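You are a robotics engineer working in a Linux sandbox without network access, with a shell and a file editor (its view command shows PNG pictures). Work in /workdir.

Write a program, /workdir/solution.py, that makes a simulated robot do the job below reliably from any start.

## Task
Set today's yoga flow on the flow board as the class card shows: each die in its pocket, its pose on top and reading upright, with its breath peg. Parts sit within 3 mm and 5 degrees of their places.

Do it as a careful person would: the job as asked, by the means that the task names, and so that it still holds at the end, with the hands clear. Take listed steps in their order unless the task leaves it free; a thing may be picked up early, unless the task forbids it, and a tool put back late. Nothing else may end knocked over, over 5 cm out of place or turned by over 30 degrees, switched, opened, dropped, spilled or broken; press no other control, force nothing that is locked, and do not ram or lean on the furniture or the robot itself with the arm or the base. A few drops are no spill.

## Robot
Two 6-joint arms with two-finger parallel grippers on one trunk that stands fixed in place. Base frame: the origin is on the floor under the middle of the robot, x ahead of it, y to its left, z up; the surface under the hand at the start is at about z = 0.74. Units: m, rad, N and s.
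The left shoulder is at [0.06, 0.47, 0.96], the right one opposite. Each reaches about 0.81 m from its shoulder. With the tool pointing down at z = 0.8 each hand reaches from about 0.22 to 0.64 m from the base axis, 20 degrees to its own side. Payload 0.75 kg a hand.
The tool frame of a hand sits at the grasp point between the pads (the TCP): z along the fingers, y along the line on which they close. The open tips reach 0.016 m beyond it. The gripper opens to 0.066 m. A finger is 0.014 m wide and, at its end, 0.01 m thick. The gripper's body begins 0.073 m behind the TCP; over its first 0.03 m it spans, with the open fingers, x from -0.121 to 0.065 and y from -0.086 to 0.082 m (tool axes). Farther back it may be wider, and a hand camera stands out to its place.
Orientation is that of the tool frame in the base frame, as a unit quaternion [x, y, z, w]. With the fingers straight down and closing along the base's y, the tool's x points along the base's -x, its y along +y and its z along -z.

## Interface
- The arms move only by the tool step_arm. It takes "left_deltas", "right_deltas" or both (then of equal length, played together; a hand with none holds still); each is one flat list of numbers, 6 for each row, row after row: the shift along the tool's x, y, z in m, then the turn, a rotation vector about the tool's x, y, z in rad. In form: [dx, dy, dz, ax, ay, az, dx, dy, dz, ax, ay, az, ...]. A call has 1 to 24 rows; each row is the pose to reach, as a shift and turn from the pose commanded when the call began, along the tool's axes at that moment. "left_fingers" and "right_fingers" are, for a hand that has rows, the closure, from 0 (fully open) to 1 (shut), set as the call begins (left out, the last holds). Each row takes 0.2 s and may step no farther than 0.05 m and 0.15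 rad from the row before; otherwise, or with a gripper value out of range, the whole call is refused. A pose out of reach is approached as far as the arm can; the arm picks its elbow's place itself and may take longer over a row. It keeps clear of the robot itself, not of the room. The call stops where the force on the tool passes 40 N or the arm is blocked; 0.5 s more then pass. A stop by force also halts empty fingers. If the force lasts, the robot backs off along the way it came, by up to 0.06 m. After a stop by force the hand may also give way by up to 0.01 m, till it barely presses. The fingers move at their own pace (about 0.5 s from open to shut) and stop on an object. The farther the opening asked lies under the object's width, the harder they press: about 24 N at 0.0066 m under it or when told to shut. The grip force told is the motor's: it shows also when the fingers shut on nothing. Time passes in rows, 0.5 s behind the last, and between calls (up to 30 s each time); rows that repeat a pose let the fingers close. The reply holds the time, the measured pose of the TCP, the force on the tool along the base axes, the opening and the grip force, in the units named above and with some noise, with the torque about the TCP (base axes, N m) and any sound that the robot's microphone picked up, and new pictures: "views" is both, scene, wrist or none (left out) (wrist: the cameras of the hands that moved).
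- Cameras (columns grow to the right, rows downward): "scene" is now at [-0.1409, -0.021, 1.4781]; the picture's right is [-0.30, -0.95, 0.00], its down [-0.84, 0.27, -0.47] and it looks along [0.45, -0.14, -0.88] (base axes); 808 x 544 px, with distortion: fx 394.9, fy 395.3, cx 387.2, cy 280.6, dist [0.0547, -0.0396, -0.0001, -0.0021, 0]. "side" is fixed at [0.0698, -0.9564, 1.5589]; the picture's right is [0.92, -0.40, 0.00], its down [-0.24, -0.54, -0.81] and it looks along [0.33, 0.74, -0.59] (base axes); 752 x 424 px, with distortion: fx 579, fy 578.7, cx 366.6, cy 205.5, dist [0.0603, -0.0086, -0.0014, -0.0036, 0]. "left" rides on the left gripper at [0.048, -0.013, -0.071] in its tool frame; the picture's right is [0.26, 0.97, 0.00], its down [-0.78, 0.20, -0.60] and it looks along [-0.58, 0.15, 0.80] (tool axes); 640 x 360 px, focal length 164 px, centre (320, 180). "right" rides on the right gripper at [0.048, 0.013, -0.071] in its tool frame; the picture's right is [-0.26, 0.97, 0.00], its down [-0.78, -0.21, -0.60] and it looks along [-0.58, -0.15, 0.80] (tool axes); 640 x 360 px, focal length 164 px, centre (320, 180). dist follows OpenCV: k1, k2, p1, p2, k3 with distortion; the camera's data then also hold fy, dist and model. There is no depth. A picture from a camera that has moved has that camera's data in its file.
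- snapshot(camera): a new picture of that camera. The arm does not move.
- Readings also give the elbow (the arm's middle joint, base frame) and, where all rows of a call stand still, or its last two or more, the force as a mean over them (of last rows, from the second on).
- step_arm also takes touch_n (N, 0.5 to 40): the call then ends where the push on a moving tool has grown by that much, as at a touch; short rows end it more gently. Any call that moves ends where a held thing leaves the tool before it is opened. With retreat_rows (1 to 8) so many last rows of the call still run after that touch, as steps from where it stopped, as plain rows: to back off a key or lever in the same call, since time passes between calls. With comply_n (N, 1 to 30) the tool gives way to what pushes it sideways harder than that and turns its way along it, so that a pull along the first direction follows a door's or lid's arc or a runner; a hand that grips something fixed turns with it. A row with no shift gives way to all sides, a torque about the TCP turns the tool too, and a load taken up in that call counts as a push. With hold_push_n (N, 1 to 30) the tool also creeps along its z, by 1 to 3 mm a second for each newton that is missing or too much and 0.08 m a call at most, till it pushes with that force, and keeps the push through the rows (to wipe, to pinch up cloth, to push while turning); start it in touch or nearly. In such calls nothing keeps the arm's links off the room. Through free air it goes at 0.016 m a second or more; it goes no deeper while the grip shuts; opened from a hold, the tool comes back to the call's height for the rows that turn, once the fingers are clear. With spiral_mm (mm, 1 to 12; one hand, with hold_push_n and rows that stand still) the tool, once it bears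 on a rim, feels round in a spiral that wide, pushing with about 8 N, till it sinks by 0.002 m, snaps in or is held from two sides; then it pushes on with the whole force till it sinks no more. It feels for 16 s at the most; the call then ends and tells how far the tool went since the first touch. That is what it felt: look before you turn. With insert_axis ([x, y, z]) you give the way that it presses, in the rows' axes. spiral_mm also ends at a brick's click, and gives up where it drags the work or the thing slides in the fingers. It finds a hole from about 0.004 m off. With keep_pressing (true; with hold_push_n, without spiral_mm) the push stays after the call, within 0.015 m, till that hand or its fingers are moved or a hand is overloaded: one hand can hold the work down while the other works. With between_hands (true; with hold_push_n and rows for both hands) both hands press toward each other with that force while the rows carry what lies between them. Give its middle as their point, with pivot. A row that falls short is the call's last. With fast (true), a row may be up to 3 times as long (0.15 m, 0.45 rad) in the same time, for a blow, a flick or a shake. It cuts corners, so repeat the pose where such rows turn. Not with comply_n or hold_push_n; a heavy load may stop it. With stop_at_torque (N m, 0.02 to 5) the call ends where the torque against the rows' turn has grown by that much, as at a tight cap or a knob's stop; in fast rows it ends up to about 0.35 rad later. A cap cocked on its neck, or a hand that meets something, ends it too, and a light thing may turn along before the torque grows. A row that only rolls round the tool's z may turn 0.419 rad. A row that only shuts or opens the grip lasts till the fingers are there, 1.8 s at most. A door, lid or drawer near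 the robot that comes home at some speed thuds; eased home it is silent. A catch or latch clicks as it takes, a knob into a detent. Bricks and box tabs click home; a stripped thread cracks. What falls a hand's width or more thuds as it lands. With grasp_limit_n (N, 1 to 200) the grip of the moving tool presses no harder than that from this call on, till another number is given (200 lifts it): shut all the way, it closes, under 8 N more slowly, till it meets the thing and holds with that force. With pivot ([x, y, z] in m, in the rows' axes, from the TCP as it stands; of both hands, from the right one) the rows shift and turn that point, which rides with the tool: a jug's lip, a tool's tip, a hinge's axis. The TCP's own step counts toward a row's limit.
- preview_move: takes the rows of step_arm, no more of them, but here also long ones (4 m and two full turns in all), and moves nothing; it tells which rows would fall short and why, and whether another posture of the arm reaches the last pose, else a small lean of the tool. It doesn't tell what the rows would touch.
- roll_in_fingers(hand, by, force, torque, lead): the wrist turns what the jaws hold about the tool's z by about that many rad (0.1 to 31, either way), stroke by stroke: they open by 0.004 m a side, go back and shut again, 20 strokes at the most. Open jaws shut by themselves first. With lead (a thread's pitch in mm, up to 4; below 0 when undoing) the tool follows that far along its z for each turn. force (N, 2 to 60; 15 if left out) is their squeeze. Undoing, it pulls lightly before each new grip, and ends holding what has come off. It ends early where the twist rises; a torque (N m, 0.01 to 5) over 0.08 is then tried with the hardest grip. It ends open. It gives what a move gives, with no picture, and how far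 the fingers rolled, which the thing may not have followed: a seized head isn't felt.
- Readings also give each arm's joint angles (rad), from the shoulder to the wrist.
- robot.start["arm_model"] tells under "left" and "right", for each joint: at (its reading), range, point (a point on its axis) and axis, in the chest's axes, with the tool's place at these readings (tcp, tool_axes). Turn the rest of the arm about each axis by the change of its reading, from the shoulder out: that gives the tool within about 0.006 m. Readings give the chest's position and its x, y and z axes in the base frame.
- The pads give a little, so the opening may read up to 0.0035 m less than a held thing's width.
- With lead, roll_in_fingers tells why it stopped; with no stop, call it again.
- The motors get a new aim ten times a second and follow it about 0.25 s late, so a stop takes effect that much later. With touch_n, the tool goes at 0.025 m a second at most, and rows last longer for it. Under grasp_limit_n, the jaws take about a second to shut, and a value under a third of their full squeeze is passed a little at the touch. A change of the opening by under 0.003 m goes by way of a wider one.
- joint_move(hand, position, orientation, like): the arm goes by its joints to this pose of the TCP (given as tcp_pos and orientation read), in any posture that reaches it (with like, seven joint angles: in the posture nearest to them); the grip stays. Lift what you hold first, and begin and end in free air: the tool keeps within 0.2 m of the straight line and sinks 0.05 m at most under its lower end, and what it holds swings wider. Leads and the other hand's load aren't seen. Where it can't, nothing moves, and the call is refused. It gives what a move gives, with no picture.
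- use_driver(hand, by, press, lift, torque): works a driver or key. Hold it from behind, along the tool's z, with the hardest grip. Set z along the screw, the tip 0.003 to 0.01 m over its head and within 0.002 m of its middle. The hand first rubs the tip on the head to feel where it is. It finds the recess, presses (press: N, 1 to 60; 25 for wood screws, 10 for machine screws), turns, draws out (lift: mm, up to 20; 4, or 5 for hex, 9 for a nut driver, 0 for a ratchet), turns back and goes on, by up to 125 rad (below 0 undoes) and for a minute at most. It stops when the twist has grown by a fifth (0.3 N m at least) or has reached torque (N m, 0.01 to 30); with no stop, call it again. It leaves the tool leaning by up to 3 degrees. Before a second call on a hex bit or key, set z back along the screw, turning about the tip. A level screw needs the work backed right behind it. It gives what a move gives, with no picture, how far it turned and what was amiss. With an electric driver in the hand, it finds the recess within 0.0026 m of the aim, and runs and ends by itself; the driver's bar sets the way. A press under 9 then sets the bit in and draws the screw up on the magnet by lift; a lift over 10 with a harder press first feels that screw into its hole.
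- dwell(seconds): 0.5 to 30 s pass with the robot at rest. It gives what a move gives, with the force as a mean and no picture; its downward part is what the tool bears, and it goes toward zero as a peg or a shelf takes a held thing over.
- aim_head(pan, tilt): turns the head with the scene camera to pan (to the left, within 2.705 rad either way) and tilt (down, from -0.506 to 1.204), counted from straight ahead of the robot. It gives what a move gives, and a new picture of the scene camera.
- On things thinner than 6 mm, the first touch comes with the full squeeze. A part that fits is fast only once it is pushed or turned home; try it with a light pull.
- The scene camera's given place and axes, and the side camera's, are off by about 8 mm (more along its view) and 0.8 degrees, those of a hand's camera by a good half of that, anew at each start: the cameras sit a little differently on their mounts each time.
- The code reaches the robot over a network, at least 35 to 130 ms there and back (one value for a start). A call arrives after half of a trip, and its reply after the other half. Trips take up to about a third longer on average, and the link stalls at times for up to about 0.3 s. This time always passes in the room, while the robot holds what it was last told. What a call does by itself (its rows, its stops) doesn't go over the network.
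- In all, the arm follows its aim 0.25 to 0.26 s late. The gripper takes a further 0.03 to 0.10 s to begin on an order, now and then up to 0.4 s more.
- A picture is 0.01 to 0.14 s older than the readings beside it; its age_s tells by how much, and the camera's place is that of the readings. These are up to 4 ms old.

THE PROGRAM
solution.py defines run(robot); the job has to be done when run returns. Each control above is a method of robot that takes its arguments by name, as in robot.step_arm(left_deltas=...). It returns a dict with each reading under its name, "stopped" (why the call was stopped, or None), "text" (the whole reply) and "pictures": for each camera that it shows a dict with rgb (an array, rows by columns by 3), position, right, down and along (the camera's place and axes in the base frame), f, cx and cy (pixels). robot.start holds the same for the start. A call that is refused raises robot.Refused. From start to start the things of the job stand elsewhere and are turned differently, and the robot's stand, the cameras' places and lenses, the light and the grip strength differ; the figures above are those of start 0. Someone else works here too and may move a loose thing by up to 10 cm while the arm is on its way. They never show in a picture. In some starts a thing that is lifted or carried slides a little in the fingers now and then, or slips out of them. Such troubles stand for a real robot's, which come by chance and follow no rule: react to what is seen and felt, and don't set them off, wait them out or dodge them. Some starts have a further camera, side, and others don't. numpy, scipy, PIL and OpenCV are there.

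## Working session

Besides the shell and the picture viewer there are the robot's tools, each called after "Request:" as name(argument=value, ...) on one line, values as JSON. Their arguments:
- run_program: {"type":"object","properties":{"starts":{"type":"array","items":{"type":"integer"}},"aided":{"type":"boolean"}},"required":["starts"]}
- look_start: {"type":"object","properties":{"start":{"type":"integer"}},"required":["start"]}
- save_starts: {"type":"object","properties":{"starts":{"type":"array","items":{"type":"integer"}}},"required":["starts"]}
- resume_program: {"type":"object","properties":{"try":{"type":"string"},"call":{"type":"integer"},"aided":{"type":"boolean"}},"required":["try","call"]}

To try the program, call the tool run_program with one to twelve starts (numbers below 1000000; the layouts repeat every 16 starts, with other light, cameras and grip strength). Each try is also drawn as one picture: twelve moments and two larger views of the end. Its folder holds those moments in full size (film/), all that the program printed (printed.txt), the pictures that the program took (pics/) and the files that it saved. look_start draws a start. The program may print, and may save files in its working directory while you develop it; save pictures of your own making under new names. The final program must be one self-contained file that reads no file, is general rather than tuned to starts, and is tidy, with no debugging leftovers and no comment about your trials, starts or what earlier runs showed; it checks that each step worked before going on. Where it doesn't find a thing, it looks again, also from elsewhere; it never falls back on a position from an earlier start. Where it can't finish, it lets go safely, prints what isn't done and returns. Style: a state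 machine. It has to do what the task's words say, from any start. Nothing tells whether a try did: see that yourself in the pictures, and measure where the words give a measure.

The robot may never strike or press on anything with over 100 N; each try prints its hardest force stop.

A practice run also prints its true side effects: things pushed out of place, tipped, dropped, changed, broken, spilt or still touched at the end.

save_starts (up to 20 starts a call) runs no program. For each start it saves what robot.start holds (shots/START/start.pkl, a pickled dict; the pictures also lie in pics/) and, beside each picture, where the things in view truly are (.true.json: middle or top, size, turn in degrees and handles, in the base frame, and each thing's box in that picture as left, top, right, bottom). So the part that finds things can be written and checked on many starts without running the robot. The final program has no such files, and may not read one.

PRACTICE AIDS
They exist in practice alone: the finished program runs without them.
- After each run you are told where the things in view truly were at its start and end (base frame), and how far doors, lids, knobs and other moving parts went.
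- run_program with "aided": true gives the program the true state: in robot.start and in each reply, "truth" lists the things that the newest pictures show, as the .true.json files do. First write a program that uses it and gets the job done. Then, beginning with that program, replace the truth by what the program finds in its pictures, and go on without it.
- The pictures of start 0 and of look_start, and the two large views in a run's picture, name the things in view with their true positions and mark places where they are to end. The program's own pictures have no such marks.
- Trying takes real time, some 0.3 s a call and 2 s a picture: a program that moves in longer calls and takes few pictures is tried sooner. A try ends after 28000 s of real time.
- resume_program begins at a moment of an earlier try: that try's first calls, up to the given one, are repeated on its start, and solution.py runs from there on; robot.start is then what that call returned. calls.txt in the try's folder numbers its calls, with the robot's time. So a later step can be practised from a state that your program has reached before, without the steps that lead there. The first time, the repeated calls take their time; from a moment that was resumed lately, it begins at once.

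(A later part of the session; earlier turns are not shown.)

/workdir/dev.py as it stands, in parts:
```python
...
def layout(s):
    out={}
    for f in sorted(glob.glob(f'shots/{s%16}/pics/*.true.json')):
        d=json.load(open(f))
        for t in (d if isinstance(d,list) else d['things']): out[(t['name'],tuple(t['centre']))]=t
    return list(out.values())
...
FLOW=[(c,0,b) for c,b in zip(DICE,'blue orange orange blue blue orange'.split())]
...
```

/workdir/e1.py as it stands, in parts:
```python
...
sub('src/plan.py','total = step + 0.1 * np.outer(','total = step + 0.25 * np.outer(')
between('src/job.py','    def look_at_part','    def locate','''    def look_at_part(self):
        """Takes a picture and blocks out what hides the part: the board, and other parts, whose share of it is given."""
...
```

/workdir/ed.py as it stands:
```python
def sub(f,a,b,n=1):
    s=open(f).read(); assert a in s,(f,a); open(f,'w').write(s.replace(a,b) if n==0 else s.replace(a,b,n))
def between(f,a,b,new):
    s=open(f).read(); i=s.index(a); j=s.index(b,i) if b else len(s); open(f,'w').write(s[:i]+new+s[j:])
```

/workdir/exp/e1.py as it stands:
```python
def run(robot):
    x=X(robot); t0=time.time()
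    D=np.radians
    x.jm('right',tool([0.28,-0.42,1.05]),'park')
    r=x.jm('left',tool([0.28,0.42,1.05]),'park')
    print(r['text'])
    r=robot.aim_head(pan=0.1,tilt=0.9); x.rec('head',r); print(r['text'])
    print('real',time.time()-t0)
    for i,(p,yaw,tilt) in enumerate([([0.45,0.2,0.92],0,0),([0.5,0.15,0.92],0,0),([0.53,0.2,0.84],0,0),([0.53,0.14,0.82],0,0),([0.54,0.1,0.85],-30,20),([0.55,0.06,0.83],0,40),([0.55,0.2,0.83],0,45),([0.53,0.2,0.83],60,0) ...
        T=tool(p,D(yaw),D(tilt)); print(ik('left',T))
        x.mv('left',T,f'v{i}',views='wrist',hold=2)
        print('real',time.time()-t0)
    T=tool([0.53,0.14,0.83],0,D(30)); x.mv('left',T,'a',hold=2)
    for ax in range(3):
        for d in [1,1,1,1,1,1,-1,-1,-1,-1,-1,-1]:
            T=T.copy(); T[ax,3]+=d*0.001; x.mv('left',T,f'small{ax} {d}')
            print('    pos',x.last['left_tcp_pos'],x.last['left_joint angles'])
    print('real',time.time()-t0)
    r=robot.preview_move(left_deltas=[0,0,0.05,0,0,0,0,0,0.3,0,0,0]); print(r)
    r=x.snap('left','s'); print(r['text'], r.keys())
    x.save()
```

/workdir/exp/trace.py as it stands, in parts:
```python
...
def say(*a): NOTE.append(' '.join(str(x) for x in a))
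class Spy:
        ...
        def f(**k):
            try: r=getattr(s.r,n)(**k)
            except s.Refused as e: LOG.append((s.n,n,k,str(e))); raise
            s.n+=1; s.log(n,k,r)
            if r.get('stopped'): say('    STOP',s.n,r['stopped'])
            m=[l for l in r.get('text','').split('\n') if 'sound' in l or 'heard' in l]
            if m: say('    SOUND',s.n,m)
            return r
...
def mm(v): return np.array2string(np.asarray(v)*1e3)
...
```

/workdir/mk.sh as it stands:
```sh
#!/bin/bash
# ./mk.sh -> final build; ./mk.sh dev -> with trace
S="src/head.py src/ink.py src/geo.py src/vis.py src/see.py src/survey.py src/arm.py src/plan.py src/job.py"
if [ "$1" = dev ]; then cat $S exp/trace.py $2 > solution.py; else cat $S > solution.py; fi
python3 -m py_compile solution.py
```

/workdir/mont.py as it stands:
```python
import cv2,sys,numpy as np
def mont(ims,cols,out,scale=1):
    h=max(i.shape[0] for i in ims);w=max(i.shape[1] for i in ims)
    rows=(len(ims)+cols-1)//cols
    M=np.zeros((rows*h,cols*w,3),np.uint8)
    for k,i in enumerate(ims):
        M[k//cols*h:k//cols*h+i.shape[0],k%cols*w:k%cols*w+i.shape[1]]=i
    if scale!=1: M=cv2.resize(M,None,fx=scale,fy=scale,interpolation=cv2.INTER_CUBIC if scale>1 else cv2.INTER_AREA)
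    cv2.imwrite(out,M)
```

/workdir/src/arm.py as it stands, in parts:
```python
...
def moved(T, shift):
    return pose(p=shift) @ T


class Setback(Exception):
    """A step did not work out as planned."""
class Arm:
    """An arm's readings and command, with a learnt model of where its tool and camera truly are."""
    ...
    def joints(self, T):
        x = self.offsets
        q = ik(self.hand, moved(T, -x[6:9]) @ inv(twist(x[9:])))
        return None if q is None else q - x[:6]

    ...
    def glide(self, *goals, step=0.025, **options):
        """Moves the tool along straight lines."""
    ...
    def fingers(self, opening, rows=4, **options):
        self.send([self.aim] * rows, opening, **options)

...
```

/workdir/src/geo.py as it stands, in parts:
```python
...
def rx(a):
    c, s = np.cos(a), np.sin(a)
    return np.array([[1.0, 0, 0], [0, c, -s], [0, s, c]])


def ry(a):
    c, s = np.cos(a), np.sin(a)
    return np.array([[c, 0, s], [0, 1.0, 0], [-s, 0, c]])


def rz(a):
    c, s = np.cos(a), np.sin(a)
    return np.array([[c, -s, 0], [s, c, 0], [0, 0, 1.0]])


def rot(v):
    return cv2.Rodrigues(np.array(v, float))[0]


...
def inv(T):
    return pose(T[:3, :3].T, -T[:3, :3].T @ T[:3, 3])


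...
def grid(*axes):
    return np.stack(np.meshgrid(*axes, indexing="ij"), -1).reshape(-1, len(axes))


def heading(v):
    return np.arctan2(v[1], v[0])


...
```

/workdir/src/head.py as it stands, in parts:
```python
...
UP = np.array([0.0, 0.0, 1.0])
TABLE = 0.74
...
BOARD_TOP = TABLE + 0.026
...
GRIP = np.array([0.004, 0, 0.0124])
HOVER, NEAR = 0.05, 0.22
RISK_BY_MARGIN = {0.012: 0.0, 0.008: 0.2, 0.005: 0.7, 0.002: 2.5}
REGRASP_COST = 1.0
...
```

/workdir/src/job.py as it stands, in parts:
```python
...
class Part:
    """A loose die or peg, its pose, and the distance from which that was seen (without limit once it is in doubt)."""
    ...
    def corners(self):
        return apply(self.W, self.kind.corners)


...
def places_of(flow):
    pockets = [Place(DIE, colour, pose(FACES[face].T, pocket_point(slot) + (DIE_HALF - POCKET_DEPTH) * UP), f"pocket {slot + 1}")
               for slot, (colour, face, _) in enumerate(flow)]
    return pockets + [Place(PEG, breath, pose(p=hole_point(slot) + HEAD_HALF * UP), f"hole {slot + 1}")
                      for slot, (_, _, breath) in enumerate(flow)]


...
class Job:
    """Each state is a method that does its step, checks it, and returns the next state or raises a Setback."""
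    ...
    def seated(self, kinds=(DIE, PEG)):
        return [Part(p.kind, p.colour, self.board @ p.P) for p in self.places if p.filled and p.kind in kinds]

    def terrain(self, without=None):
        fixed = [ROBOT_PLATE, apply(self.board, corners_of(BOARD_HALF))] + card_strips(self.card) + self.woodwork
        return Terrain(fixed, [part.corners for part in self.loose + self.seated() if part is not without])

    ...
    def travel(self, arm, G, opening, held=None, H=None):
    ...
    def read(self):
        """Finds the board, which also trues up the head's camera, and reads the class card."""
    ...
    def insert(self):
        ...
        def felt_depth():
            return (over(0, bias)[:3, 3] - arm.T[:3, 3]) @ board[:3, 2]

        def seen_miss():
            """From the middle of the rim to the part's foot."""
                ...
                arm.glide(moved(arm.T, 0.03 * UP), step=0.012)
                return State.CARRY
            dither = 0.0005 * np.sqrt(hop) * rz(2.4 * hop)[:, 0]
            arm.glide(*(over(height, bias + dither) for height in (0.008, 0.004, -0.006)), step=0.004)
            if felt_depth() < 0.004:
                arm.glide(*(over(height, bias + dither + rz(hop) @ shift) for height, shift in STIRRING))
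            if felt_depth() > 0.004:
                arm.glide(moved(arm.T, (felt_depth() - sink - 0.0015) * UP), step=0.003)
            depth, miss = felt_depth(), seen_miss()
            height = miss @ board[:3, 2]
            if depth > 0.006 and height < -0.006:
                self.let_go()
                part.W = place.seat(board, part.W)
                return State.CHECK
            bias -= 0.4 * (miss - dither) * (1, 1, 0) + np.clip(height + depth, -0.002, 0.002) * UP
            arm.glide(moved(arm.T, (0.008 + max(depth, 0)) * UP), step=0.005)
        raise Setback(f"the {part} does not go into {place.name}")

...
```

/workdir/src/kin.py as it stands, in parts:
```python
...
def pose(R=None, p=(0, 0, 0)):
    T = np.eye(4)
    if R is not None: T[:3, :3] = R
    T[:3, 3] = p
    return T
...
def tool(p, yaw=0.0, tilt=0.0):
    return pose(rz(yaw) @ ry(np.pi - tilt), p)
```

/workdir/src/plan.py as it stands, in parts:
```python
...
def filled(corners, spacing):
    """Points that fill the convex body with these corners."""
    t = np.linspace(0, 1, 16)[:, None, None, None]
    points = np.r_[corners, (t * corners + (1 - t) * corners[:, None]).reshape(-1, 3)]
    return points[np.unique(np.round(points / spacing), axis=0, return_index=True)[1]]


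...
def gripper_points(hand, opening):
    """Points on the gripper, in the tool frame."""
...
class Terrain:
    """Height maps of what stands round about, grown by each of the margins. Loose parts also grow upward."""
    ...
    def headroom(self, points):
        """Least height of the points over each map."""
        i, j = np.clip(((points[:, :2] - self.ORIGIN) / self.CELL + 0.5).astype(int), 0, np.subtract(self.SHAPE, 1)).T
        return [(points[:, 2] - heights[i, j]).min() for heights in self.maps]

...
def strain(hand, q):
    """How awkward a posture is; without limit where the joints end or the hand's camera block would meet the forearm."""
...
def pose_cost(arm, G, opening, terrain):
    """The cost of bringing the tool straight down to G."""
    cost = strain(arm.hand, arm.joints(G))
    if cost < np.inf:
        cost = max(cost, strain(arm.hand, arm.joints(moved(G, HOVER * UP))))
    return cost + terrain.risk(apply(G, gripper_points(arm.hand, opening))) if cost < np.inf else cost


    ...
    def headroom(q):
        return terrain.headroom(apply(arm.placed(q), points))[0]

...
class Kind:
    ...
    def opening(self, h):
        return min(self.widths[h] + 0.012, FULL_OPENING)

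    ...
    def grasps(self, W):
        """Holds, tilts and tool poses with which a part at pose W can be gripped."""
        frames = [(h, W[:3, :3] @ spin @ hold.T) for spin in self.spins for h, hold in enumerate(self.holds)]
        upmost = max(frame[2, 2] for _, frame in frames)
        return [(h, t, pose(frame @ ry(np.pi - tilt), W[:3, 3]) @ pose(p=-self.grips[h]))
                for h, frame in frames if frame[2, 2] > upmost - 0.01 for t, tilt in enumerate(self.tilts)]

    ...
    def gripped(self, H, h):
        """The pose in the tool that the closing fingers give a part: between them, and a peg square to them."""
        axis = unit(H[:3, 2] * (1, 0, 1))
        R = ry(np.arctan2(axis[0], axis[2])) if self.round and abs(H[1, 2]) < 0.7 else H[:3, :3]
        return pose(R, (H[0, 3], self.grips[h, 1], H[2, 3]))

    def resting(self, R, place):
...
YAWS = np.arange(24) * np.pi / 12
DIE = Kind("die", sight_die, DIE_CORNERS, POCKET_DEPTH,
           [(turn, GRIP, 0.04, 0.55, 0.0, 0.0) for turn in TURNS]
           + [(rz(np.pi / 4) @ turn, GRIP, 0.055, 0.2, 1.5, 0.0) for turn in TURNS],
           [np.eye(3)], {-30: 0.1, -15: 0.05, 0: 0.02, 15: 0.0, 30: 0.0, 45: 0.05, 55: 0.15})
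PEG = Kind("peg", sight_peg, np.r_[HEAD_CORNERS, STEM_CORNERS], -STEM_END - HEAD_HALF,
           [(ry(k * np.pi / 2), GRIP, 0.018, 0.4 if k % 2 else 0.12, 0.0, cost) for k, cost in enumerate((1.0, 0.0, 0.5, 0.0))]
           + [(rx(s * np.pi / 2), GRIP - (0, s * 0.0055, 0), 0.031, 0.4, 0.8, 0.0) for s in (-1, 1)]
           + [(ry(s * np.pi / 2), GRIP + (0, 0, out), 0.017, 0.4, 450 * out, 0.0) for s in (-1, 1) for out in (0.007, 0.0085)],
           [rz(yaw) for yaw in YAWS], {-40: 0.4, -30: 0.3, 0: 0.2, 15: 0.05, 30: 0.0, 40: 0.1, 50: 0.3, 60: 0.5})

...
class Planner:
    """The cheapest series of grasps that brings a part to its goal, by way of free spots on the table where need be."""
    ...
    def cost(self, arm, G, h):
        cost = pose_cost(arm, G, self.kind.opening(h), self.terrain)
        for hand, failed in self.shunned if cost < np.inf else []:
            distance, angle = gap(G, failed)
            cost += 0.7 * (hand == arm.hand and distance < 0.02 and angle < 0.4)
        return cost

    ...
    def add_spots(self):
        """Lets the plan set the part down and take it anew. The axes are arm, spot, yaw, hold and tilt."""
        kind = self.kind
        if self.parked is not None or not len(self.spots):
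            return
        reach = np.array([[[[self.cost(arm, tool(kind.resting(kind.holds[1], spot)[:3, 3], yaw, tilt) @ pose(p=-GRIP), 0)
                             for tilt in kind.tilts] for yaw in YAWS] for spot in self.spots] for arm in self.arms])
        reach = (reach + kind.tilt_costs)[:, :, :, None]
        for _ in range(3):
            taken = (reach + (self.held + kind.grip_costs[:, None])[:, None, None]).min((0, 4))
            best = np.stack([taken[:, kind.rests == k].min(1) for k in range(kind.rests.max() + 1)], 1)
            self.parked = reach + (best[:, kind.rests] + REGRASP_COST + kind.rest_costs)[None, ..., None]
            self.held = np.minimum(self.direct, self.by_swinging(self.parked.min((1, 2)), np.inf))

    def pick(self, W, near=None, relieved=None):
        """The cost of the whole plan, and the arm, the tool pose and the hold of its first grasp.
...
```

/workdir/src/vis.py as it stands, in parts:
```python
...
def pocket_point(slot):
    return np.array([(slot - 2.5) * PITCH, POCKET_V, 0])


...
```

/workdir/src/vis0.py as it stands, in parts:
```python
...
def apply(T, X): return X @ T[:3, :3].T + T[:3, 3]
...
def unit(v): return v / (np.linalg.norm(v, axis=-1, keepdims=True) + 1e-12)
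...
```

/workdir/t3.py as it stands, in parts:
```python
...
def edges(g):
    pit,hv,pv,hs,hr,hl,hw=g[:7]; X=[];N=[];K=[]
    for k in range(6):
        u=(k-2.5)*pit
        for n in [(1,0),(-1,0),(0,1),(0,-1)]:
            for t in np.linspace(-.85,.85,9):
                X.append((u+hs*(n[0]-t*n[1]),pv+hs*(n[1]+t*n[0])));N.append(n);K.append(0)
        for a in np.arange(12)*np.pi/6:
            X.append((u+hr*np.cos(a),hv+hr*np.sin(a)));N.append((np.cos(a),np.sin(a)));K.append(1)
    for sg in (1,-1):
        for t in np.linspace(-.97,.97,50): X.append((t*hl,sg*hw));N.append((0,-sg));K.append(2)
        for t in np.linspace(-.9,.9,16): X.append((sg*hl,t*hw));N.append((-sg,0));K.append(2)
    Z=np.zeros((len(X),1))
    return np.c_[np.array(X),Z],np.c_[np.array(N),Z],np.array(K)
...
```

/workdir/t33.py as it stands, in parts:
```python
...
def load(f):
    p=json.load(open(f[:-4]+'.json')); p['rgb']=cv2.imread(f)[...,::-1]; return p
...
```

```bash
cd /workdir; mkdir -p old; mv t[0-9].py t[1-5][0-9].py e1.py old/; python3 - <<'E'
from ed import *
sub('src/job.py','''            depth, miss = felt_depth(), seen_miss()
            height = miss @ board[:3, 2]
''','''            depth = felt_depth()
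            try:
                miss = seen_miss()
            except Setback:
                if depth < 0.006 or not arm.holding:
                    raise
                miss = -depth * UP
            height = miss @ board[:3, 2]
''')
E
ls v/state*; cat > t70.py <<'E'
from dev import *
from multiprocessing import Pool
def job(f):
    d=pickle.load(open(f,'rb')); K={'die':DIE,'peg':PEG}; j=Job.__new__(Job); j.arms=[]
    for v in d['arms']: a=Arm.__new__(Arm); vars(a).update(v); j.arms.append(a)
    vars(j).update(d['rest']); j.loose=[]; j.places=places_of(FLOW); j.shunned=[]
    for p in j.places: p.filled=True
    return j
def one(f):
    j=job(f); rng=np.random.default_rng(0); out=f[8:-4]+' board %s'%(j.board[:2,3]*1e3)
    for zone in ('front','ends','back','top','pocket'):
        res=[]
        for k in range(10):
            place=j.places[6+rng.integers(6)]; place.filled=False; slot=rng.integers(6); yaw=rng.normal()*.15+np.pi*rng.integers(2); z=-.017
            if zone=='front': p=(rng.uniform(-.2,.2),-.075)
            if zone=='back': p=(rng.uniform(-.2,.2),.075)
            if zone=='ends': p=(rng.choice([-1,1])*.225,rng.uniform(-.05,.05)); yaw+=np.pi/2
            if zone=='top':
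                while 1:
                    p=(rng.uniform(-.2,.2),rng.uniform(-.06,0)); yaw=rng.uniform(0,6.3); z=.009
                    W=j.board@pose(rz(yaw)@ry(np.pi/2),(*p,z))
                    if Terrain([],[q.corners for q in j.seated()]).headroom(apply(W,filled(PEG.corners[::5],.003)))[-1]>0: break
            if zone=='pocket': p=pocket_point(slot)[:2]+(0,rng.uniform(-.011,.011)); z=-.003; j.places[slot].filled=False
            W=j.board@pose(rz(yaw)@ry(np.pi/2),(*p,z)); part=Part(PEG,place.colour,W); j.loose=[part]
            pl=Planner(j.arms,j.terrain(part),PEG,j.board@place.P,j.spots,[]); c,a,G,h=pl.pick(W)
            res.append('%d'%h if c<np.inf else 'x' if np.isfinite(pl.direct).any() else 'g'); place.filled=j.places[slot].filled=True
        out+='  %s %s'%(zone,''.join(res))
    return out
fs={f.split('_')[2]:f for f in glob.glob('v/state*')}
with Pool(2) as p: print('\n'.join(p.map(one,list(fs.values())[:6])))
E
time python3 t70.py
```

```text
v/state_013_start36_333.pkl
v/state_015_start41_10.pkl
v/state_015_start41_6.pkl
v/state_015_start41_8.pkl
013_start36_333 board [ 620.6  214.9]  front xgxxxxgxxx  ends xxxxxxxxxx  back gxxxgxxxgx  top xxgxxxxxxg  pocket xgxgx8xgxx
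015_start41_8 board [ 613.6  172.3]  front xxxxxxxxxx  ends xxxx4xxxxx  back xxxxxxxxxx  top 1xxx111391  pocket xxx9xxxxxx
real	0m55.967s
user	1m21.363s
sys	0m3.085s
```

```bash
cd /workdir; cat > t71.py <<'E'
exec(open('t70.py').read().split('def one')[0])
j=job('v/state_013_start36_333.pkl'); place=j.places[8]; place.filled=False
W=j.board@pose(ry(np.pi/2),(0.03,-.075,-.017)); part=Part(PEG,place.colour,W); j.loose=[part]
pl=Planner(j.arms,j.terrain(part),PEG,j.board@place.P,j.spots,[]); print(pl.pick(W)[0],np.degrees(heading(j.board[:3,0])),len(j.spots))
print(pl.direct.min(2)); print(pl.held.min(2))
for h,t,G in PEG.grasps(W):
    if h in (4,5): print(h,np.degrees(PEG.tilts[t]).round(),[round(strain(a.hand,a.joints(G)),2) for a in j.arms],np.array(pl.terrain.headroom(apply(G,gripper_points('left',PEG.opening(h)))))*1e3)
E
python3 t71.py
```

```text
inf 93.28817451518213 9
[[ 0.7  inf  inf  2.9  inf  inf  2.9  2.9  inf  inf]
 [ inf  inf  inf  inf  inf  inf  inf  inf  inf  inf]]
[[ 0.7  3.1  inf  2.9  inf  inf  2.9  2.9  3.1  3.1]
 [ 2.8  3.3  inf  3.1  inf  inf  3.1  3.1  3.3  3.3]]
5 -40.0 [np.float64(0.12), inf] [-45.5 -37.5 -30.6 -19.4]
5 -30.0 [np.float64(0.07), inf] [-42.3 -33.2 -25.1 -17.9]
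5 0.0 [inf, inf] [-21.  -21.  -21.  -17.2]
5 15.0 [inf, inf] [-19.5 -19.5 -19.5 -11.5]
5 30.0 [inf, inf] [-48.1 -37.7 -37.7 -30.7]
5 40.0 [inf, inf] [-72.9 -71.9 -71.9 -55.5]
5 50.0 [inf, inf] [-135.6 -127.7 -127.7 -127.7]
5 60.0 [inf, inf] [-176.9 -176.9 -176.9 -170.7]
4 -40.0 [inf, inf] [-226.2 -218.  -217.  -217. ]
4 -30.0 [inf, inf] [-182.4 -175.4 -171.9 -165. ]
4 0.0 [inf, inf] [-50.8 -33.4 -33.4 -33.4]
4 15.0 [inf, inf] [-22.2 -22.2 -22.2 -15.8]
4 30.0 [np.float64(0.02), inf] [-36.2 -23.3 -21.2 -17.7]
4 40.0 [np.float64(0.08), inf] [-44. -40. -37. -34.]
4 50.0 [np.float64(0.23), inf] [-61. -57. -54. -51.]
4 60.0 [np.float64(0.3), inf] [-78. -74. -71. -68.]
```

```bash
cd /workdir; cat > t71.py <<'E'
exec(open('t70.py').read().split('def one')[0])
j=job('v/state_013_start36_333.pkl'); place=j.places[8]; place.filled=False
W=j.board@pose(ry(np.pi/2),(0.03,-.075,-.017)); part=Part(PEG,place.colour,W); j.loose=[part]
pl=Planner(j.arms,j.terrain(part),PEG,j.board@place.P,j.spots,[]); pl.add_spots()
print(pl.parked.min((0,1,2,4))); print(sorted({(a,c) for a,b,c,d,e in PEG.swings})); print(PEG.rests[:7]); print(np.isfinite(pl.parked[0,0,:,0]).astype(int).T)
E
python3 t71.py
```

```text
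[ 2.8  inf  inf  inf  inf  inf  inf  inf  inf  inf]
[(0, 0), (0, 1), (0, 3), (0, 6), (1, 0), (1, 1), (1, 2), (2, 1), (2, 2), (2, 3), (3, 0), (3, 2), (3, 3), (3, 6), (4, 4), (5, 5), (6, 0), (6, 2), (6, 3), (6, 6), (7, 0), (7, 2), (7, 3), (7, 6), (8, 0), (8, 1), (8, 2), (9, 0), (9, 1), (9, 2)]
[[ 13  25  12   0  14  11   0   0  25  25]
 [ 13  24  12   1  10  15   1   1  24  24]
 [ 13  22  12   3   8  17   3   3  22  22]
 [ 13  20  12   5   6  19   5   5  20  20]
 [ 13  18  12   7   4  21   7   7  18  18]
 [ 13  16  12   9   2  23   9   9  16  16]
 [ 13  14  12  11   0  25  11  11  14  14]]
[[ 0  0  0  0  0  0  0  0  0  0  0  0  0  0  0  0  0  0  0  0  0  0  0  0]
 [ 0  0  1  1  1  1  1  1  1  0  0  1  1  1  1  1  1  1  1  1  1  1  1  0]
 [ 1  1  1  1  1  1  1  1  1  0  0  1  1  1  1  1  1  1  1  1  1  1  1  1]
 [ 1  1  1  1  1  1  1  1  1  0  0  1  1  1  1  1  1  1  1  1  1  1  1  1]
 [ 1  1  1  1  1  1  1  1  1  0  0  1  1  1  1  1  1  1  1  1  1  0  0  0]
 [ 1  1  1  1  1  1  1  1  0  0  0  0  0  1  1  1  1  1  1  1  0  0  0  0]
 [ 1  1  1  1  1  1  1  0  0  0  0  0  0  0  1  1  1  1  1  1  0  0  0  0]
 [ 0  0  0  0  0  0  0  0  0  0  0  0  0  0  0  0  0  0  0  0  0  0  0  0]]
```

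```bash
cd /workdir; python3 - <<'E'
from ed import *
between('src/plan.py','        reach = np.array([[[[self.cost','        for _ in range(3):\n            taken','''        heights, levels = np.unique(np.round(-(kind.holds[:, 2] @ kind.corners.T).min(1), 2), return_inverse=True)
        reach = np.array([[[[[self.cost(arm, tool((*spot[:2], TABLE + height), yaw, tilt) @ pose(p=-GRIP), 0) for tilt in kind.tilts]
                             for height in heights] for yaw in YAWS] for spot in self.spots] for arm in self.arms])
        reach = reach[:, :, :, levels] + kind.tilt_costs
''')
sub('src/plan.py','{-40: 0.4, -30: 0.3, 0: 0.2, 15: 0.05, 30: 0.0, 40: 0.1, 50: 0.3, 60: 0.5}','{-40: 0.4, -35: 0.35, -30: 0.3, 0: 0.2, 15: 0.05, 30: 0.0, 40: 0.1, 50: 0.3, 55: 0.4, 60: 0.5}')
s=open('t70.py').read()
s=s.replace("def one(f):\n    j=job(f); rng=np.random.default_rng(0); out=f[8:-4]+' board %s'%(j.board[:2,3]*1e3)","""def laid(s):
    j=job('v/state_015_start41_8.pkl'); T=layout(s); b=[t for t in T if t['name']=='flow board'][0]; c=[t for t in T if 'card' in t['name']][0]; c9=[t for t in layout(9) if 'card' in t['name']][0]
    j.board=pose(rz(np.radians(b['yaw'])),b['centre'][:2]+[BOARD_TOP]); j.woodwork=[]
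    j.card=pose(rz(np.radians(c['yaw'])),c['centre'])@inv(pose(rz(np.radians(c9['yaw'])),c9['centre']))@moved(j.card,(-.04,0,0))
    j.spots=[np.array([x,y,TABLE]) for x in (.33,.42) for y in (-.1,.03,.16,.29)]
    return j
def one(f):
    j=laid(f); rng=np.random.default_rng(0); out='%2d board %s'%(f,j.board[:2,3]*1e3)""").replace("list(fs.values())[:6]","[0,1,4,6,7,9,11,14],1").replace('range(10)','range(6)')
open('t70.py','w').write(s)
E
time python3 t70.py
```

```text
multiprocessing.pool.RemoteTraceback: 
"""
Traceback (most recent call last):
  File "/workdir/t70.py", line 16, in one
    j=laid(f); rng=np.random.default_rng(0); out='%2d board %s'%(f,j.board[:2,3]*1e3)
  File "/workdir/t70.py", line 10, in laid
    j=job('v/state_015_start41_8.pkl'); T=layout(s); b=[t for t in T if t['name']=='flow board'][0]; c=[t for t in T if 'card' in t['name']][0]; c9=[t for t in layout(9) if 'card' in t['name']][0]
                                                                                                       ~~~~~~~~~~~~~~~~~~~~~~~~~~~~~~~~~~~~~^^^
IndexError: list index out of range
"""

The above exception was the direct cause of the following exception:

Traceback (most recent call last):
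  File "/workdir/t70.py", line 36, in <module>
    with Pool(2) as p: print('\n'.join(p.map(one,[0,1,4,6,7,9,11,14],1)))
                                       ~~~~~^^^^^^^^^^^^^^^^^^^^^^^^^^^
IndexError: list index out of range

real	0m0.771s
user	0m0.920s
sys	0m0.092s
```

```bash
cd /workdir; python3 - <<'E'
from dev import *
print(sorted({t['name'] for t in layout(9)})); d=pickle.load(open('v/state_015_start41_8.pkl','rb'))['rest']; print(d['card'][:3,3]*1e3,d['board'][:3,3]*1e3,np.degrees(heading(d['card'][:3,0])))
d=pickle.load(open('v/state_013_start36_333.pkl','rb'))['rest']; print(d['card'][:3,3]*1e3,d['board'][:3,3]*1e3,np.degrees(heading(d['card'][:3,0])))
for s in range(16):
    b=[t for t in layout(s) if t['name']=='flow board'][0]; print(s,b['centre'][:2],b['yaw'],end='; ')
E
```

```text
['black pose die', 'blue breath peg', 'flow board', 'green pose die', 'orange breath peg', 'peg holder', 'purple pose die', 'red pose die', 'teal pose die', 'yellow pose die']
[ 742.5  272.8  740. ] [ 613.6  172.3  766. ] -88.95363796864532
[ 758.4  100.1  740. ] [ 620.6  214.9  766. ] -90.6280191927844
0 [0.526, 0.035] -88.0; 1 [0.585, 0.192] -84.0; 2 [0.578, 0.035] -88.0; 3 [0.581, 0.088] -92.0; 4 [0.614, 0.211] 93.0; 5 [0.538, -0.067] 98.0; 6 [0.529, 0.206] -86.0; 7 [0.549, 0.079] -95.0; 8 [0.567, 0.135] -95.0; 9 [0.575, 0.169] -96.0; 10 [0.586, 0.095] -95.0; 11 [0.582, 0.132] -95.0; 12 [0.597, 0.189] -88.0; 13 [0.587, 0.199] -80.0; 14 [0.515, 0.01] -90.0; 15 [0.59, 0.123] -92.0; 
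```

```bash
cd /workdir; python3 - <<'E'
s=open('t70.py').read()
s=s.replace("; c=[t for t in T if 'card' in t['name']][0]; c9=[t for t in layout(9) if 'card' in t['name']][0]","")
s=s.replace("j.card=pose(rz(np.radians(c['yaw'])),c['centre'])@inv(pose(rz(np.radians(c9['yaw'])),c9['centre']))@moved(j.card,(-.04,0,0))","j.card=moved(j.card,(b['centre'][0]+.135-.7425,b['centre'][1]-.27,0))")
open('t70.py','w').write(s)
E
time python3 t70.py
```

```text
 0 board [ 526.   35.]  front 5xxxxx  ends xxx4xx  back xxxxxx  top x33113  pocket 966xxx
 1 board [ 585.  192.]  front xxxxxx  ends xxx4xx  back xxxxxx  top x13315  pocket xx67xx
 4 board [ 614.  211.]  front xgxxxx  ends gxxxxg  back g5xxxg  top 1x35xg  pocket ggx686
 6 board [ 529.  206.]  front xxxxxx  ends xxx4xx  back xxxxxx  top x33311  pocket 7x6679
 7 board [ 549.   79.]  front xxxxxx  ends xxxxxx  back xxxxxx  top x13315  pocket x96xxx
 9 board [ 575.  169.]  front x4xxxx  ends xxxxxx  back xxxxxx  top x33111  pocket xx67xx
11 board [ 582.  132.]  front xxxxxx  ends xxx4xx  back xxxxxx  top x13115  pocket xx8xxx
14 board [ 515.   10.]  front 5xxxxx  ends 4xxxxx  back xxxxxx  top 331x11  pocket 986x97
real	4m29.227s
user	8m43.647s
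sys	0m1.354s
```

```bash
cd /workdir; cat > t71.py <<'E'
exec(open('t70.py').read().split('def one')[0])
j=laid(7); place=j.places[8]; place.filled=False
W=j.board@pose(ry(np.pi/2),(0.06,-.075,-.017)); part=Part(PEG,place.colour,W); j.loose=[part]; t0=time.time()
pl=Planner(j.arms,j.terrain(part),PEG,j.board@place.P,j.spots,[]); print(pl.pick(W)[0],time.time()-t0)
print(pl.held.min(2))
for h,t,G in PEG.grasps(W):
    if h in (4,5):
        P=apply(G,gripper_points('left',PEG.opening(h))); i,k=np.clip(((P[:,:2]-Terrain.ORIGIN)/.002+.5).astype(int),0,9999).T; w=(P[:,2]-pl.terrain.maps[-1][i,k]).argmin()
        print(h,np.degrees(PEG.tilts[t]).round(),[round(float(strain(a.hand,a.joints(G))),2) for a in j.arms],np.array(pl.terrain.headroom(P))*1e3,gripper_points('left',PEG.opening(h))[w]*1e3,apply(inv(j.board),P[w])*1e3)
E
python3 t71.py
```

```text
5.236159301558544 2.418423891067505
[[ 0.   0.4  2.1  0.3  1.9  1.9  0.3  0.3  0.4  0.4]
 [ 1.5  1.5  2.1  1.9  1.9  1.9  1.9  1.9  1.5  1.5]]
5 -40.0 [inf, inf] [-47.5 -41.5 -36.5 -31.5] [-11.   24.3  -9.9] [ 30.2 -49.2  -9.5]
5 -35.0 [inf, inf] [-46.1 -39.9 -34.6 -29.3] [-11.   24.3  -9.9] [ 30.2 -49.9  -7.3]
5 -30.0 [inf, inf] [-44.8 -38.3 -32.7 -27.2] [-11.   24.3  -9.9] [ 30.2 -50.9  -5.2]
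5 0.0 [inf, inf] [-30.4 -21.  -21.  -13.5] [ -3.9 -22.3   8.9] [ 76.8 -67.1 -13.5]
5 15.0 [0.01, inf] [-19.5 -19.5 -19.5  -3.6] [ -6.8 -23.1   1.4] [ 77.6 -67.5  -3.6]
5 30.0 [0.03, inf] [-23.1 -17.9 -17.9   2.9] [  9.3 -21.5  16.4] [ 76.  -77.6 -23.1]
5 40.0 [0.07, 0.61] [-23.5 -16.8 -16.8   2.5] [  9.3 -21.5  16.4] [ 76.  -76.5 -23.5]
5 50.0 [0.13, 0.66] [-23.6 -15.7 -15.7   2.4] [  9.3 -21.5  16.4] [ 76.  -75.3 -23.6]
5 55.0 [0.15, inf] [-23.6 -15.1 -15.1  -3.5] [ 70. -32. -60.] [  86.5 -172.2  -29.5]
5 60.0 [0.18, inf] [-23.6 -14.6 -14.6 -12. ] [ 70. -32. -60.] [  86.5 -170.7  -38. ]
4 -40.0 [0.07, 0.57] [-23.3 -16.7 -16.7  -2.6] [-129.  -28.  -84.] [  26.5 -238.8  -28.6]
4 -35.0 [0.06, inf] [-23.2 -17.2 -17.2   2.8] [ -1.1 -21.5  16.4] [ 33.  -76.9 -23.2]
4 -30.0 [0.05, inf] [-23.  -17.8 -17.8   3. ] [ -1.1 -21.5  16.4] [ 33.  -77.4 -23. ]
4 0.0 [inf, inf] [-21.  -21.  -21.   -7.6] [ 11.9 -27.9   3. ] [ 26.6 -67.1  -7.6]
4 15.0 [inf, inf] [-31.8 -22.2 -22.2 -12.6] [ 11.2 -22.6   5.9] [ 31.9 -66.4 -12.6]
4 30.0 [inf, inf] [-38.9 -32.2 -23.7 -17.3] [ 70. -32. -60.] [ 22.5  18.4  12.7]
4 40.0 [inf, inf] [-44. -40. -37. -34.] [ 70. -32. -60.] [22.5 22.1 -4. ]
4 50.0 [inf, inf] [-61. -57. -54. -51.] [ 70. -32. -60.] [ 22.5  22.9 -21. ]
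4 55.0 [inf, inf] [-69.5 -65.5 -62.5 -59.5] [ 70. -32. -60.] [ 22.5  22.2 -29.5]
4 60.0 [inf, inf] [-78. -74. -71. -68.] [ 70. -32. -60.] [ 22.5  20.7 -38. ]
```

```bash
cd /workdir; python3 - <<'E'
from ed import *
sub('src/plan.py','''           + [(rx(s * np.pi / 2), GRIP - (0, s * 0.0055, 0), 0.031, 0.4, 0.8, 0.0) for s in (-1, 1)]
''','''           + [(rz(yaw) @ rx(s * np.pi / 2), GRIP - (aside, s * 0.0055, 0), 0.031, 0.4, 0.8 + abs(yaw) + 100 * abs(aside), 0.0)
              for s, yaw, aside in grid((-1, 1), (0, -YAWS[1], YAWS[1]), (0, -0.003, 0.003))]
''')
sub('src/plan.py','''        axis = unit(H[:3, 2] * (1, 0, 1))
        R = ry(np.arctan2(axis[0], axis[2])) if self.round and abs(H[1, 2]) < 0.7 else H[:3, :3]
        return pose(R, (H[0, 3], self.grips[h, 1], H[2, 3]))
''','''        axis = unit(H[:3, 2] * ((0, 1, 0) if self.grips[h, 1] else (1, 0, 1))) if self.round else H[:3, 2]
        return pose(rot(np.cross(H[:3, 2], axis)) @ H[:3, :3], (H[0, 3], self.grips[h, 1], H[2, 3]))
''')
sub('src/head.py','0.002: 2.5}','0.002: 2.5, 0.0: 6.0}')
s=open('t70.py').read()
s=s.replace("part=Part(PEG,place.colour,W); j.loose=[part]","""
            C=apply(inv(j.board)@W,PEG.corners)
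            if zone in('front','back'): W=moved(W,j.board[:3,1]*np.sign(p[1])*(.065-np.abs(C[:,1]).min()))
            if zone=='ends': W=moved(W,j.board[:3,0]*np.sign(p[0])*(.215-np.abs(C[:,0]).min()))
            part=Part(PEG,place.colour,W); j.loose=[part]""").replace("res.append('%d'%h if c<np.inf else","res.append('%d'%min(c,9) if c<np.inf else").replace("[0,1,4,6,7,9,11,14]","[0,1,4,7,9,14]")
open('t70.py','w').write(s)
E
time python3 t70.py
```

```text
 0 board [ 526.   35.]  front 555555  ends 555555  back xxxxxx  top 325211  pocket xxx665
 1 board [ 585.  192.]  front 555555  ends xx5555  back xxxxxx  top 415411  pocket xxxxx5
 4 board [ 614.  211.]  front xgxxxx  ends g7xxxx  back 977879  top x9x4x4  pocket g9x677
 7 board [ 549.   79.]  front 555555  ends 555555  back xxxxxx  top 312222  pocket x55xxx
 9 board [ 575.  169.]  front 555559  ends 555555  back xxxxxx  top 416835  pocket 5x5xxx
14 board [ 515.   10.]  front 555455  ends 555555  back xxxxxx  top 325211  pocket x56555
real	3m33.328s
user	6m52.225s
sys	0m1.060s
```

```bash
cd /workdir; cat > exp/plant.py <<'E'

# ---- practice only: leave pegs at awkward places; no dice
PLANT=['front','pocket','ends','front','pocket','top']; PLANTED=set()
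_places=places_of
def places_of(flow):
    P=_places(flow); return P
_choose=Job.choose
def _c2(j):
    for p in j.places[:6]: p.tries=99
    return _choose(j)
Job.choose=_c2
_carry=Job.carry
def _k2(j):
    if j.place.name in PLANTED or not PLANT: return _carry(j)
    zone=PLANT[0]; arm=j.arm; H=j.H; ter=j.terrain(j.part); opts=[]; s=np.sign(j.board[0,1])
    ps={'front':[(u,-s*.0845,-.016,0) for u in np.arange(-.15,.16,.03)],'ends':[(e*.2345,v,-.016,np.pi/2) for e in (-1,1) for v in (-.03,0)],
        'pocket':[(*pocket_point(k)[:2]+(0,d),.008,a) for k in range(6) for a in (0,np.pi/2,.5) for d in (.006,-.006)],'top':[(u,-s*.02,.01,a) for u in (-.14,-.07,0,.07,.14) for a in (.4,1.3)]}[zone]
    for u,v,z,a in ps:
        for f in (0,np.pi):
            for spin in PEG.spins:
                W=j.board@pose(rz(a+f)@ry(np.pi/2)@spin,(u,v,z)); G=W@inv(H)
                if abs(G[2,1])<.14: opts.append((pose_cost(arm,G,.02,ter),len(opts),G,W))
    c,_,G,W=min(opts,default=(np.inf,0,0,0))
    if c==np.inf: say('    cannot plant',zone); PLANT.append(PLANT.pop(0)); PLANTED.add(j.place.name); return _carry(j)
    PLANT.pop(0); PLANTED.add(j.place.name)
    j.travel(arm,moved(G,HOVER*UP),.03,j.part,H); arm.glide(moved(G,.02*UP),G,step=.008); arm.fingers(arm.width+.005); j.H=None; arm.glide(moved(arm.T,HOVER*UP),step=.01)
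    say('    DROP',zone,mm(W[:3,3])); j.place.tries=0; raise Setback('planted '+zone)
Job.carry=_k2
E
./mk.sh dev exp/plant.py
```

```text
(no output)
```

Request:
run_program(starts=[48,55,57,62], aided=true)

```text
start 48: the program ran to its end; ended at 341 s after 156 calls; force stops 0; side effects: none; picture: runs/016_start48/film.png
truly, at the start (base frame, m): flow board middle [0.526, 0.035, 0.753], turned -88.0 degrees; green pose die middle [0.322, -0.107, 0.76], turned -56.0 degrees; purple pose die middle [0.3, -0.007, 0.76], turned 141.0 degrees; red pose die middle [0.372, 0.05, 0.76], turned -172.0 degrees; yellow pose die middle [0.315, 0.203, 0.76], turned 59.0 degrees; teal pose die middle [0.396, 0.185, 0.76], turned -21.0 degrees; black pose die middle [0.406, -0.091, 0.76], turned -14.0 degrees; blue breath peg middle [0.282, 0.084, 0.755], turned 177.0 degrees; orange breath peg middle [0.496, -0.279, 0.755], turned 26.0 degrees; orange breath peg middle [0.425, 0.133, 0.755], turned -14.0 degrees; blue breath peg middle [0.592, -0.233, 0.755], turned 12.0 degrees; blue breath peg middle [0.42, -0.028, 0.755], turned -143.0 degrees; orange breath peg middle [0.298, -0.295, 0.755], turned 177.0 degrees; peg holder middle [0.345, -0.2, 0.75], turned -90.0 degrees; white petal middle [0.38, 0.439, 0.784], turned -90.0 degrees; white petal middle [0.465, 0.467, 0.784], turned -90.0 degrees
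truly, at the end (base frame, m): flow board middle [0.526, 0.035, 0.753], turned -88.0 degrees; green pose die middle [0.322, -0.107, 0.76], turned -56.0 degrees; purple pose die middle [0.3, -0.007, 0.76], turned 141.0 degrees; red pose die middle [0.372, 0.05, 0.76], turned -172.0 degrees; yellow pose die middle [0.315, 0.203, 0.76], turned 59.0 degrees; teal pose die middle [0.396, 0.185, 0.76], turned -21.0 degrees; black pose die middle [0.406, -0.091, 0.76], turned -14.0 degrees; blue breath peg middle [0.48, 0.203, 0.77], turned -10.0 degrees; orange breath peg middle [0.485, 0.068, 0.77], turned -35.0 degrees; orange breath peg middle [0.482, 0.135, 0.77], turned -6.0 degrees; blue breath peg middle [0.487, 0.0, 0.77], turned 68.0 degrees; blue breath peg middle [0.489, -0.068, 0.77], turned -149.0 degrees; orange breath peg middle [0.492, -0.136, 0.77], turned 94.0 degrees; white petal middle [0.38, 0.551, 0.784], turned -90.0 degrees; white petal middle [0.38, 0.495, 0.784], turned -90.0 degrees; white petal middle [0.38, 0.607, 0.784], turned -90.0 degrees
Not done: pocket 1, pocket 2, pocket 3, pocket 4, pocket 5, pocket 6
VERDICT [(1, 'green pose die'), (2, 'purple pose die'), (3, 'red pose die'), (4, 'yellow pose die'), (5, 'teal pose die'), (6, 'black pose die')]
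calls 156 t 341.1 real 496 cpu 82

start 55: the program ran to its end; ended at 403 s after 179 calls; force stops 0; side effects: none; picture: runs/016_start55/film.png
truly, at the start (base frame, m): flow board middle [0.549, 0.079, 0.753], turned -95.0 degrees; green pose die middle [0.314, 0.002, 0.76], turned -101.0 degrees; purple pose die middle [0.394, 0.262, 0.76], turned 94.0 degrees; red pose die middle [0.361, 0.128, 0.76], turned 176.0 degrees; yellow pose die middle [0.303, 0.376, 0.76], turned 49.0 degrees; teal pose die middle [0.303, 0.22, 0.76], turned -25.0 degrees; black pose die middle [0.422, 0.098, 0.76], turned 21.0 degrees; blue breath peg middle [0.438, -0.125, 0.755], turned -7.0 degrees; orange breath peg middle [0.383, -0.158, 0.749], turned -180.0 degrees; orange breath peg middle [0.415, 0.045, 0.755], turned 174.0 degrees; blue breath peg middle [0.269, -0.175, 0.755], turned 58.0 degrees; blue breath peg middle [0.308, -0.169, 0.755], turned -165.0 degrees; orange breath peg middle [0.255, -0.127, 0.755], turned -131.0 degrees; peg holder middle [0.345, -0.1, 0.75], turned -90.0 degrees; white petal middle [0.38, 0.539, 0.784], turned -90.0 degrees; white petal middle [0.465, 0.567, 0.784], turned -90.0 degrees
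truly, at the end (base frame, m): flow board middle [0.549, 0.079, 0.753], turned -95.0 degrees; green pose die middle [0.314, 0.002, 0.76], turned -101.0 degrees; purple pose die middle [0.394, 0.262, 0.76], turned 94.0 degrees; red pose die middle [0.361, 0.128, 0.76], turned 176.0 degrees; yellow pose die middle [0.303, 0.376, 0.76], turned 49.0 degrees; teal pose die middle [0.303, 0.22, 0.76], turned -25.0 degrees; black pose die middle [0.422, 0.098, 0.76], turned 21.0 degrees; blue breath peg middle [0.506, 0.049, 0.77], turned 51.0 degrees; orange breath peg middle [0.494, -0.087, 0.77], turned -9.0 degrees; orange breath peg middle [0.519, 0.184, 0.77], turned -137.0 degrees; blue breath peg middle [0.525, 0.252, 0.77], turned 52.0 degrees; blue breath peg middle [0.5, -0.018, 0.77], turned 93.0 degrees; orange breath peg middle [0.512, 0.117, 0.77], turned -26.0 degrees; white petal middle [0.38, 0.539, 0.784], turned -90.0 degrees; white petal middle [0.38, 0.595, 0.784], turned -90.0 degrees; white petal middle [0.38, 0.651, 0.784], turned -90.0 degrees
Not done: pocket 1, pocket 2, pocket 3, pocket 4, pocket 5, pocket 6
VERDICT [(1, 'green pose die'), (2, 'purple pose die'), (3, 'red pose die'), (4, 'yellow pose die'), (5, 'teal pose die'), (6, 'black pose die')]
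calls 179 t 402.6 real 576 cpu 99

start 57: the program ran to its end; ended at 21 s after 9 calls; force stops 0; side effects: none; picture: runs/016_start57/film.png
truly, at the start (base frame, m): flow board middle [0.575, 0.169, 0.753], turned -96.0 degrees; green pose die middle [0.34, 0.07, 0.76], turned -84.0 degrees; purple pose die middle [0.322, 0.429, 0.76], turned -71.0 degrees; red pose die middle [0.421, 0.17, 0.76], turned -157.0 degrees; yellow pose die middle [0.328, 0.166, 0.76], turned -47.0 degrees; teal pose die middle [0.339, 0.298, 0.76], turned 22.0 degrees; black pose die middle [0.417, 0.064, 0.76], turned -20.0 degrees; blue breath peg middle [0.298, -0.092, 0.755], turned 97.0 degrees; orange breath peg middle [0.354, 0.02, 0.755], turned 134.0 degrees; orange breath peg middle [0.482, -0.128, 0.755], turned -139.0 degrees; blue breath peg middle [0.384, -0.148, 0.755], turned -159.0 degrees; blue breath peg middle [0.367, -0.125, 0.749], turned 0.0 degrees; orange breath peg middle [0.297, 0.017, 0.755], turned -29.0 degrees; peg holder middle [0.395, -0.05, 0.75], turned -90.0 degrees; white petal middle [0.43, 0.589, 0.784], turned -90.0 degrees
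truly, at the end (base frame, m): flow board middle [0.575, 0.169, 0.753], turned -96.0 degrees; green pose die middle [0.34, 0.07, 0.76], turned -84.0 degrees; purple pose die middle [0.322, 0.429, 0.76], turned -71.0 degrees; red pose die middle [0.421, 0.17, 0.76], turned -157.0 degrees; yellow pose die middle [0.328, 0.166, 0.76], turned -47.0 degrees; teal pose die middle [0.339, 0.298, 0.76], turned 22.0 degrees; black pose die middle [0.417, 0.064, 0.76], turned -20.0 degrees; blue breath peg middle [0.298, -0.092, 0.755], turned 97.0 degrees; orange breath peg middle [0.354, 0.02, 0.755], turned 134.0 degrees; orange breath peg middle [0.482, -0.128, 0.755], turned -139.0 degrees; blue breath peg middle [0.384, -0.148, 0.755], turned -159.0 degrees; blue breath peg middle [0.367, -0.125, 0.749], turned 0.0 degrees; orange breath peg middle [0.297, 0.017, 0.755], turned -29.0 degrees; white petal middle [0.43, 0.589, 0.784], turned -90.0 degrees; white petal middle [0.43, 0.645, 0.784], turned -90.0 degrees; white petal middle [0.43, 0.701, 0.784], turned -90.0 degrees
The board or the class card was not found.
Not done: the whole flow
VERDICT [(1, 'green pose die'), (1, 'blue breath peg'), (2, 'purple pose die'), (2, 'orange breath peg'), (3, 'red pose die'), (3, 'orange breath peg'), (4, 'yellow pose die'), (4, 'blue breath peg'), (5, 'teal pose die'), (5, 'blue breath peg'), (6, 'black pose die'), (6, 'orange breath peg')]
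calls 9 t 21.1 real 35 cpu 9

start 62: the program ran to its end; ended at 339 s after 157 calls; force stops 0; side effects: none; picture: runs/016_start62/film.png
truly, at the start (base frame, m): flow board middle [0.515, 0.01, 0.753], turned -90.0 degrees; green pose die middle [0.321, -0.076, 0.76], turned -109.0 degrees; purple pose die middle [0.285, 0.013, 0.76], turned -97.0 degrees; red pose die middle [0.348, 0.04, 0.76], turned -161.0 degrees; yellow pose die middle [0.367, 0.174, 0.76], turned -87.0 degrees; teal pose die middle [0.296, 0.149, 0.76], turned -1.0 degrees; black pose die middle [0.397, -0.084, 0.76], turned -26.0 degrees; blue breath peg middle [0.504, -0.263, 0.755], turned 134.0 degrees; orange breath peg middle [0.315, -0.15, 0.755], turned 47.0 degrees; orange breath peg middle [0.414, 0.059, 0.755], turned -97.0 degrees; blue breath peg middle [0.331, -0.278, 0.755], turned -111.0 degrees; blue breath peg middle [0.263, -0.09, 0.755], turned 54.0 degrees; orange breath peg middle [0.625, 0.092, 0.755], turned 174.0 degrees; peg holder middle [0.345, -0.2, 0.75], turned -90.0 degrees; white petal middle [0.38, 0.439, 0.784], turned -90.0 degrees; white petal middle [0.465, 0.467, 0.784], turned -90.0 degrees
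truly, at the end (base frame, m): flow board middle [0.515, 0.01, 0.753], turned -90.0 degrees; green pose die middle [0.321, -0.076, 0.76], turned -109.0 degrees; purple pose die middle [0.285, 0.013, 0.76], turned -97.0 degrees; red pose die middle [0.348, 0.04, 0.76], turned -161.0 degrees; yellow pose die middle [0.367, 0.174, 0.76], turned -87.0 degrees; teal pose die middle [0.296, 0.149, 0.76], turned -1.0 degrees; black pose die middle [0.397, -0.084, 0.76], turned -26.0 degrees; blue breath peg middle [0.475, -0.092, 0.77], turned 175.0 degrees; orange breath peg middle [0.475, -0.16, 0.77], turned 107.0 degrees; orange breath peg middle [0.475, 0.112, 0.77], turned -75.0 degrees; blue breath peg middle [0.475, -0.024, 0.77], turned 45.0 degrees; blue breath peg middle [0.475, 0.18, 0.77], turned 137.0 degrees; orange breath peg middle [0.475, 0.044, 0.77], turned -165.0 degrees; white petal middle [0.38, 0.551, 0.784], turned -90.0 degrees; white petal middle [0.38, 0.495, 0.784], turned -90.0 degrees; white petal middle [0.38, 0.607, 0.784], turned -90.0 degrees
Not done: pocket 1, pocket 2, pocket 3, pocket 4, pocket 5, pocket 6
VERDICT [(1, 'green pose die'), (2, 'purple pose die'), (3, 'red pose die'), (4, 'yellow pose die'), (5, 'teal pose die'), (6, 'black pose die')]
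calls 157 t 338.8 real 489 cpu 83
```

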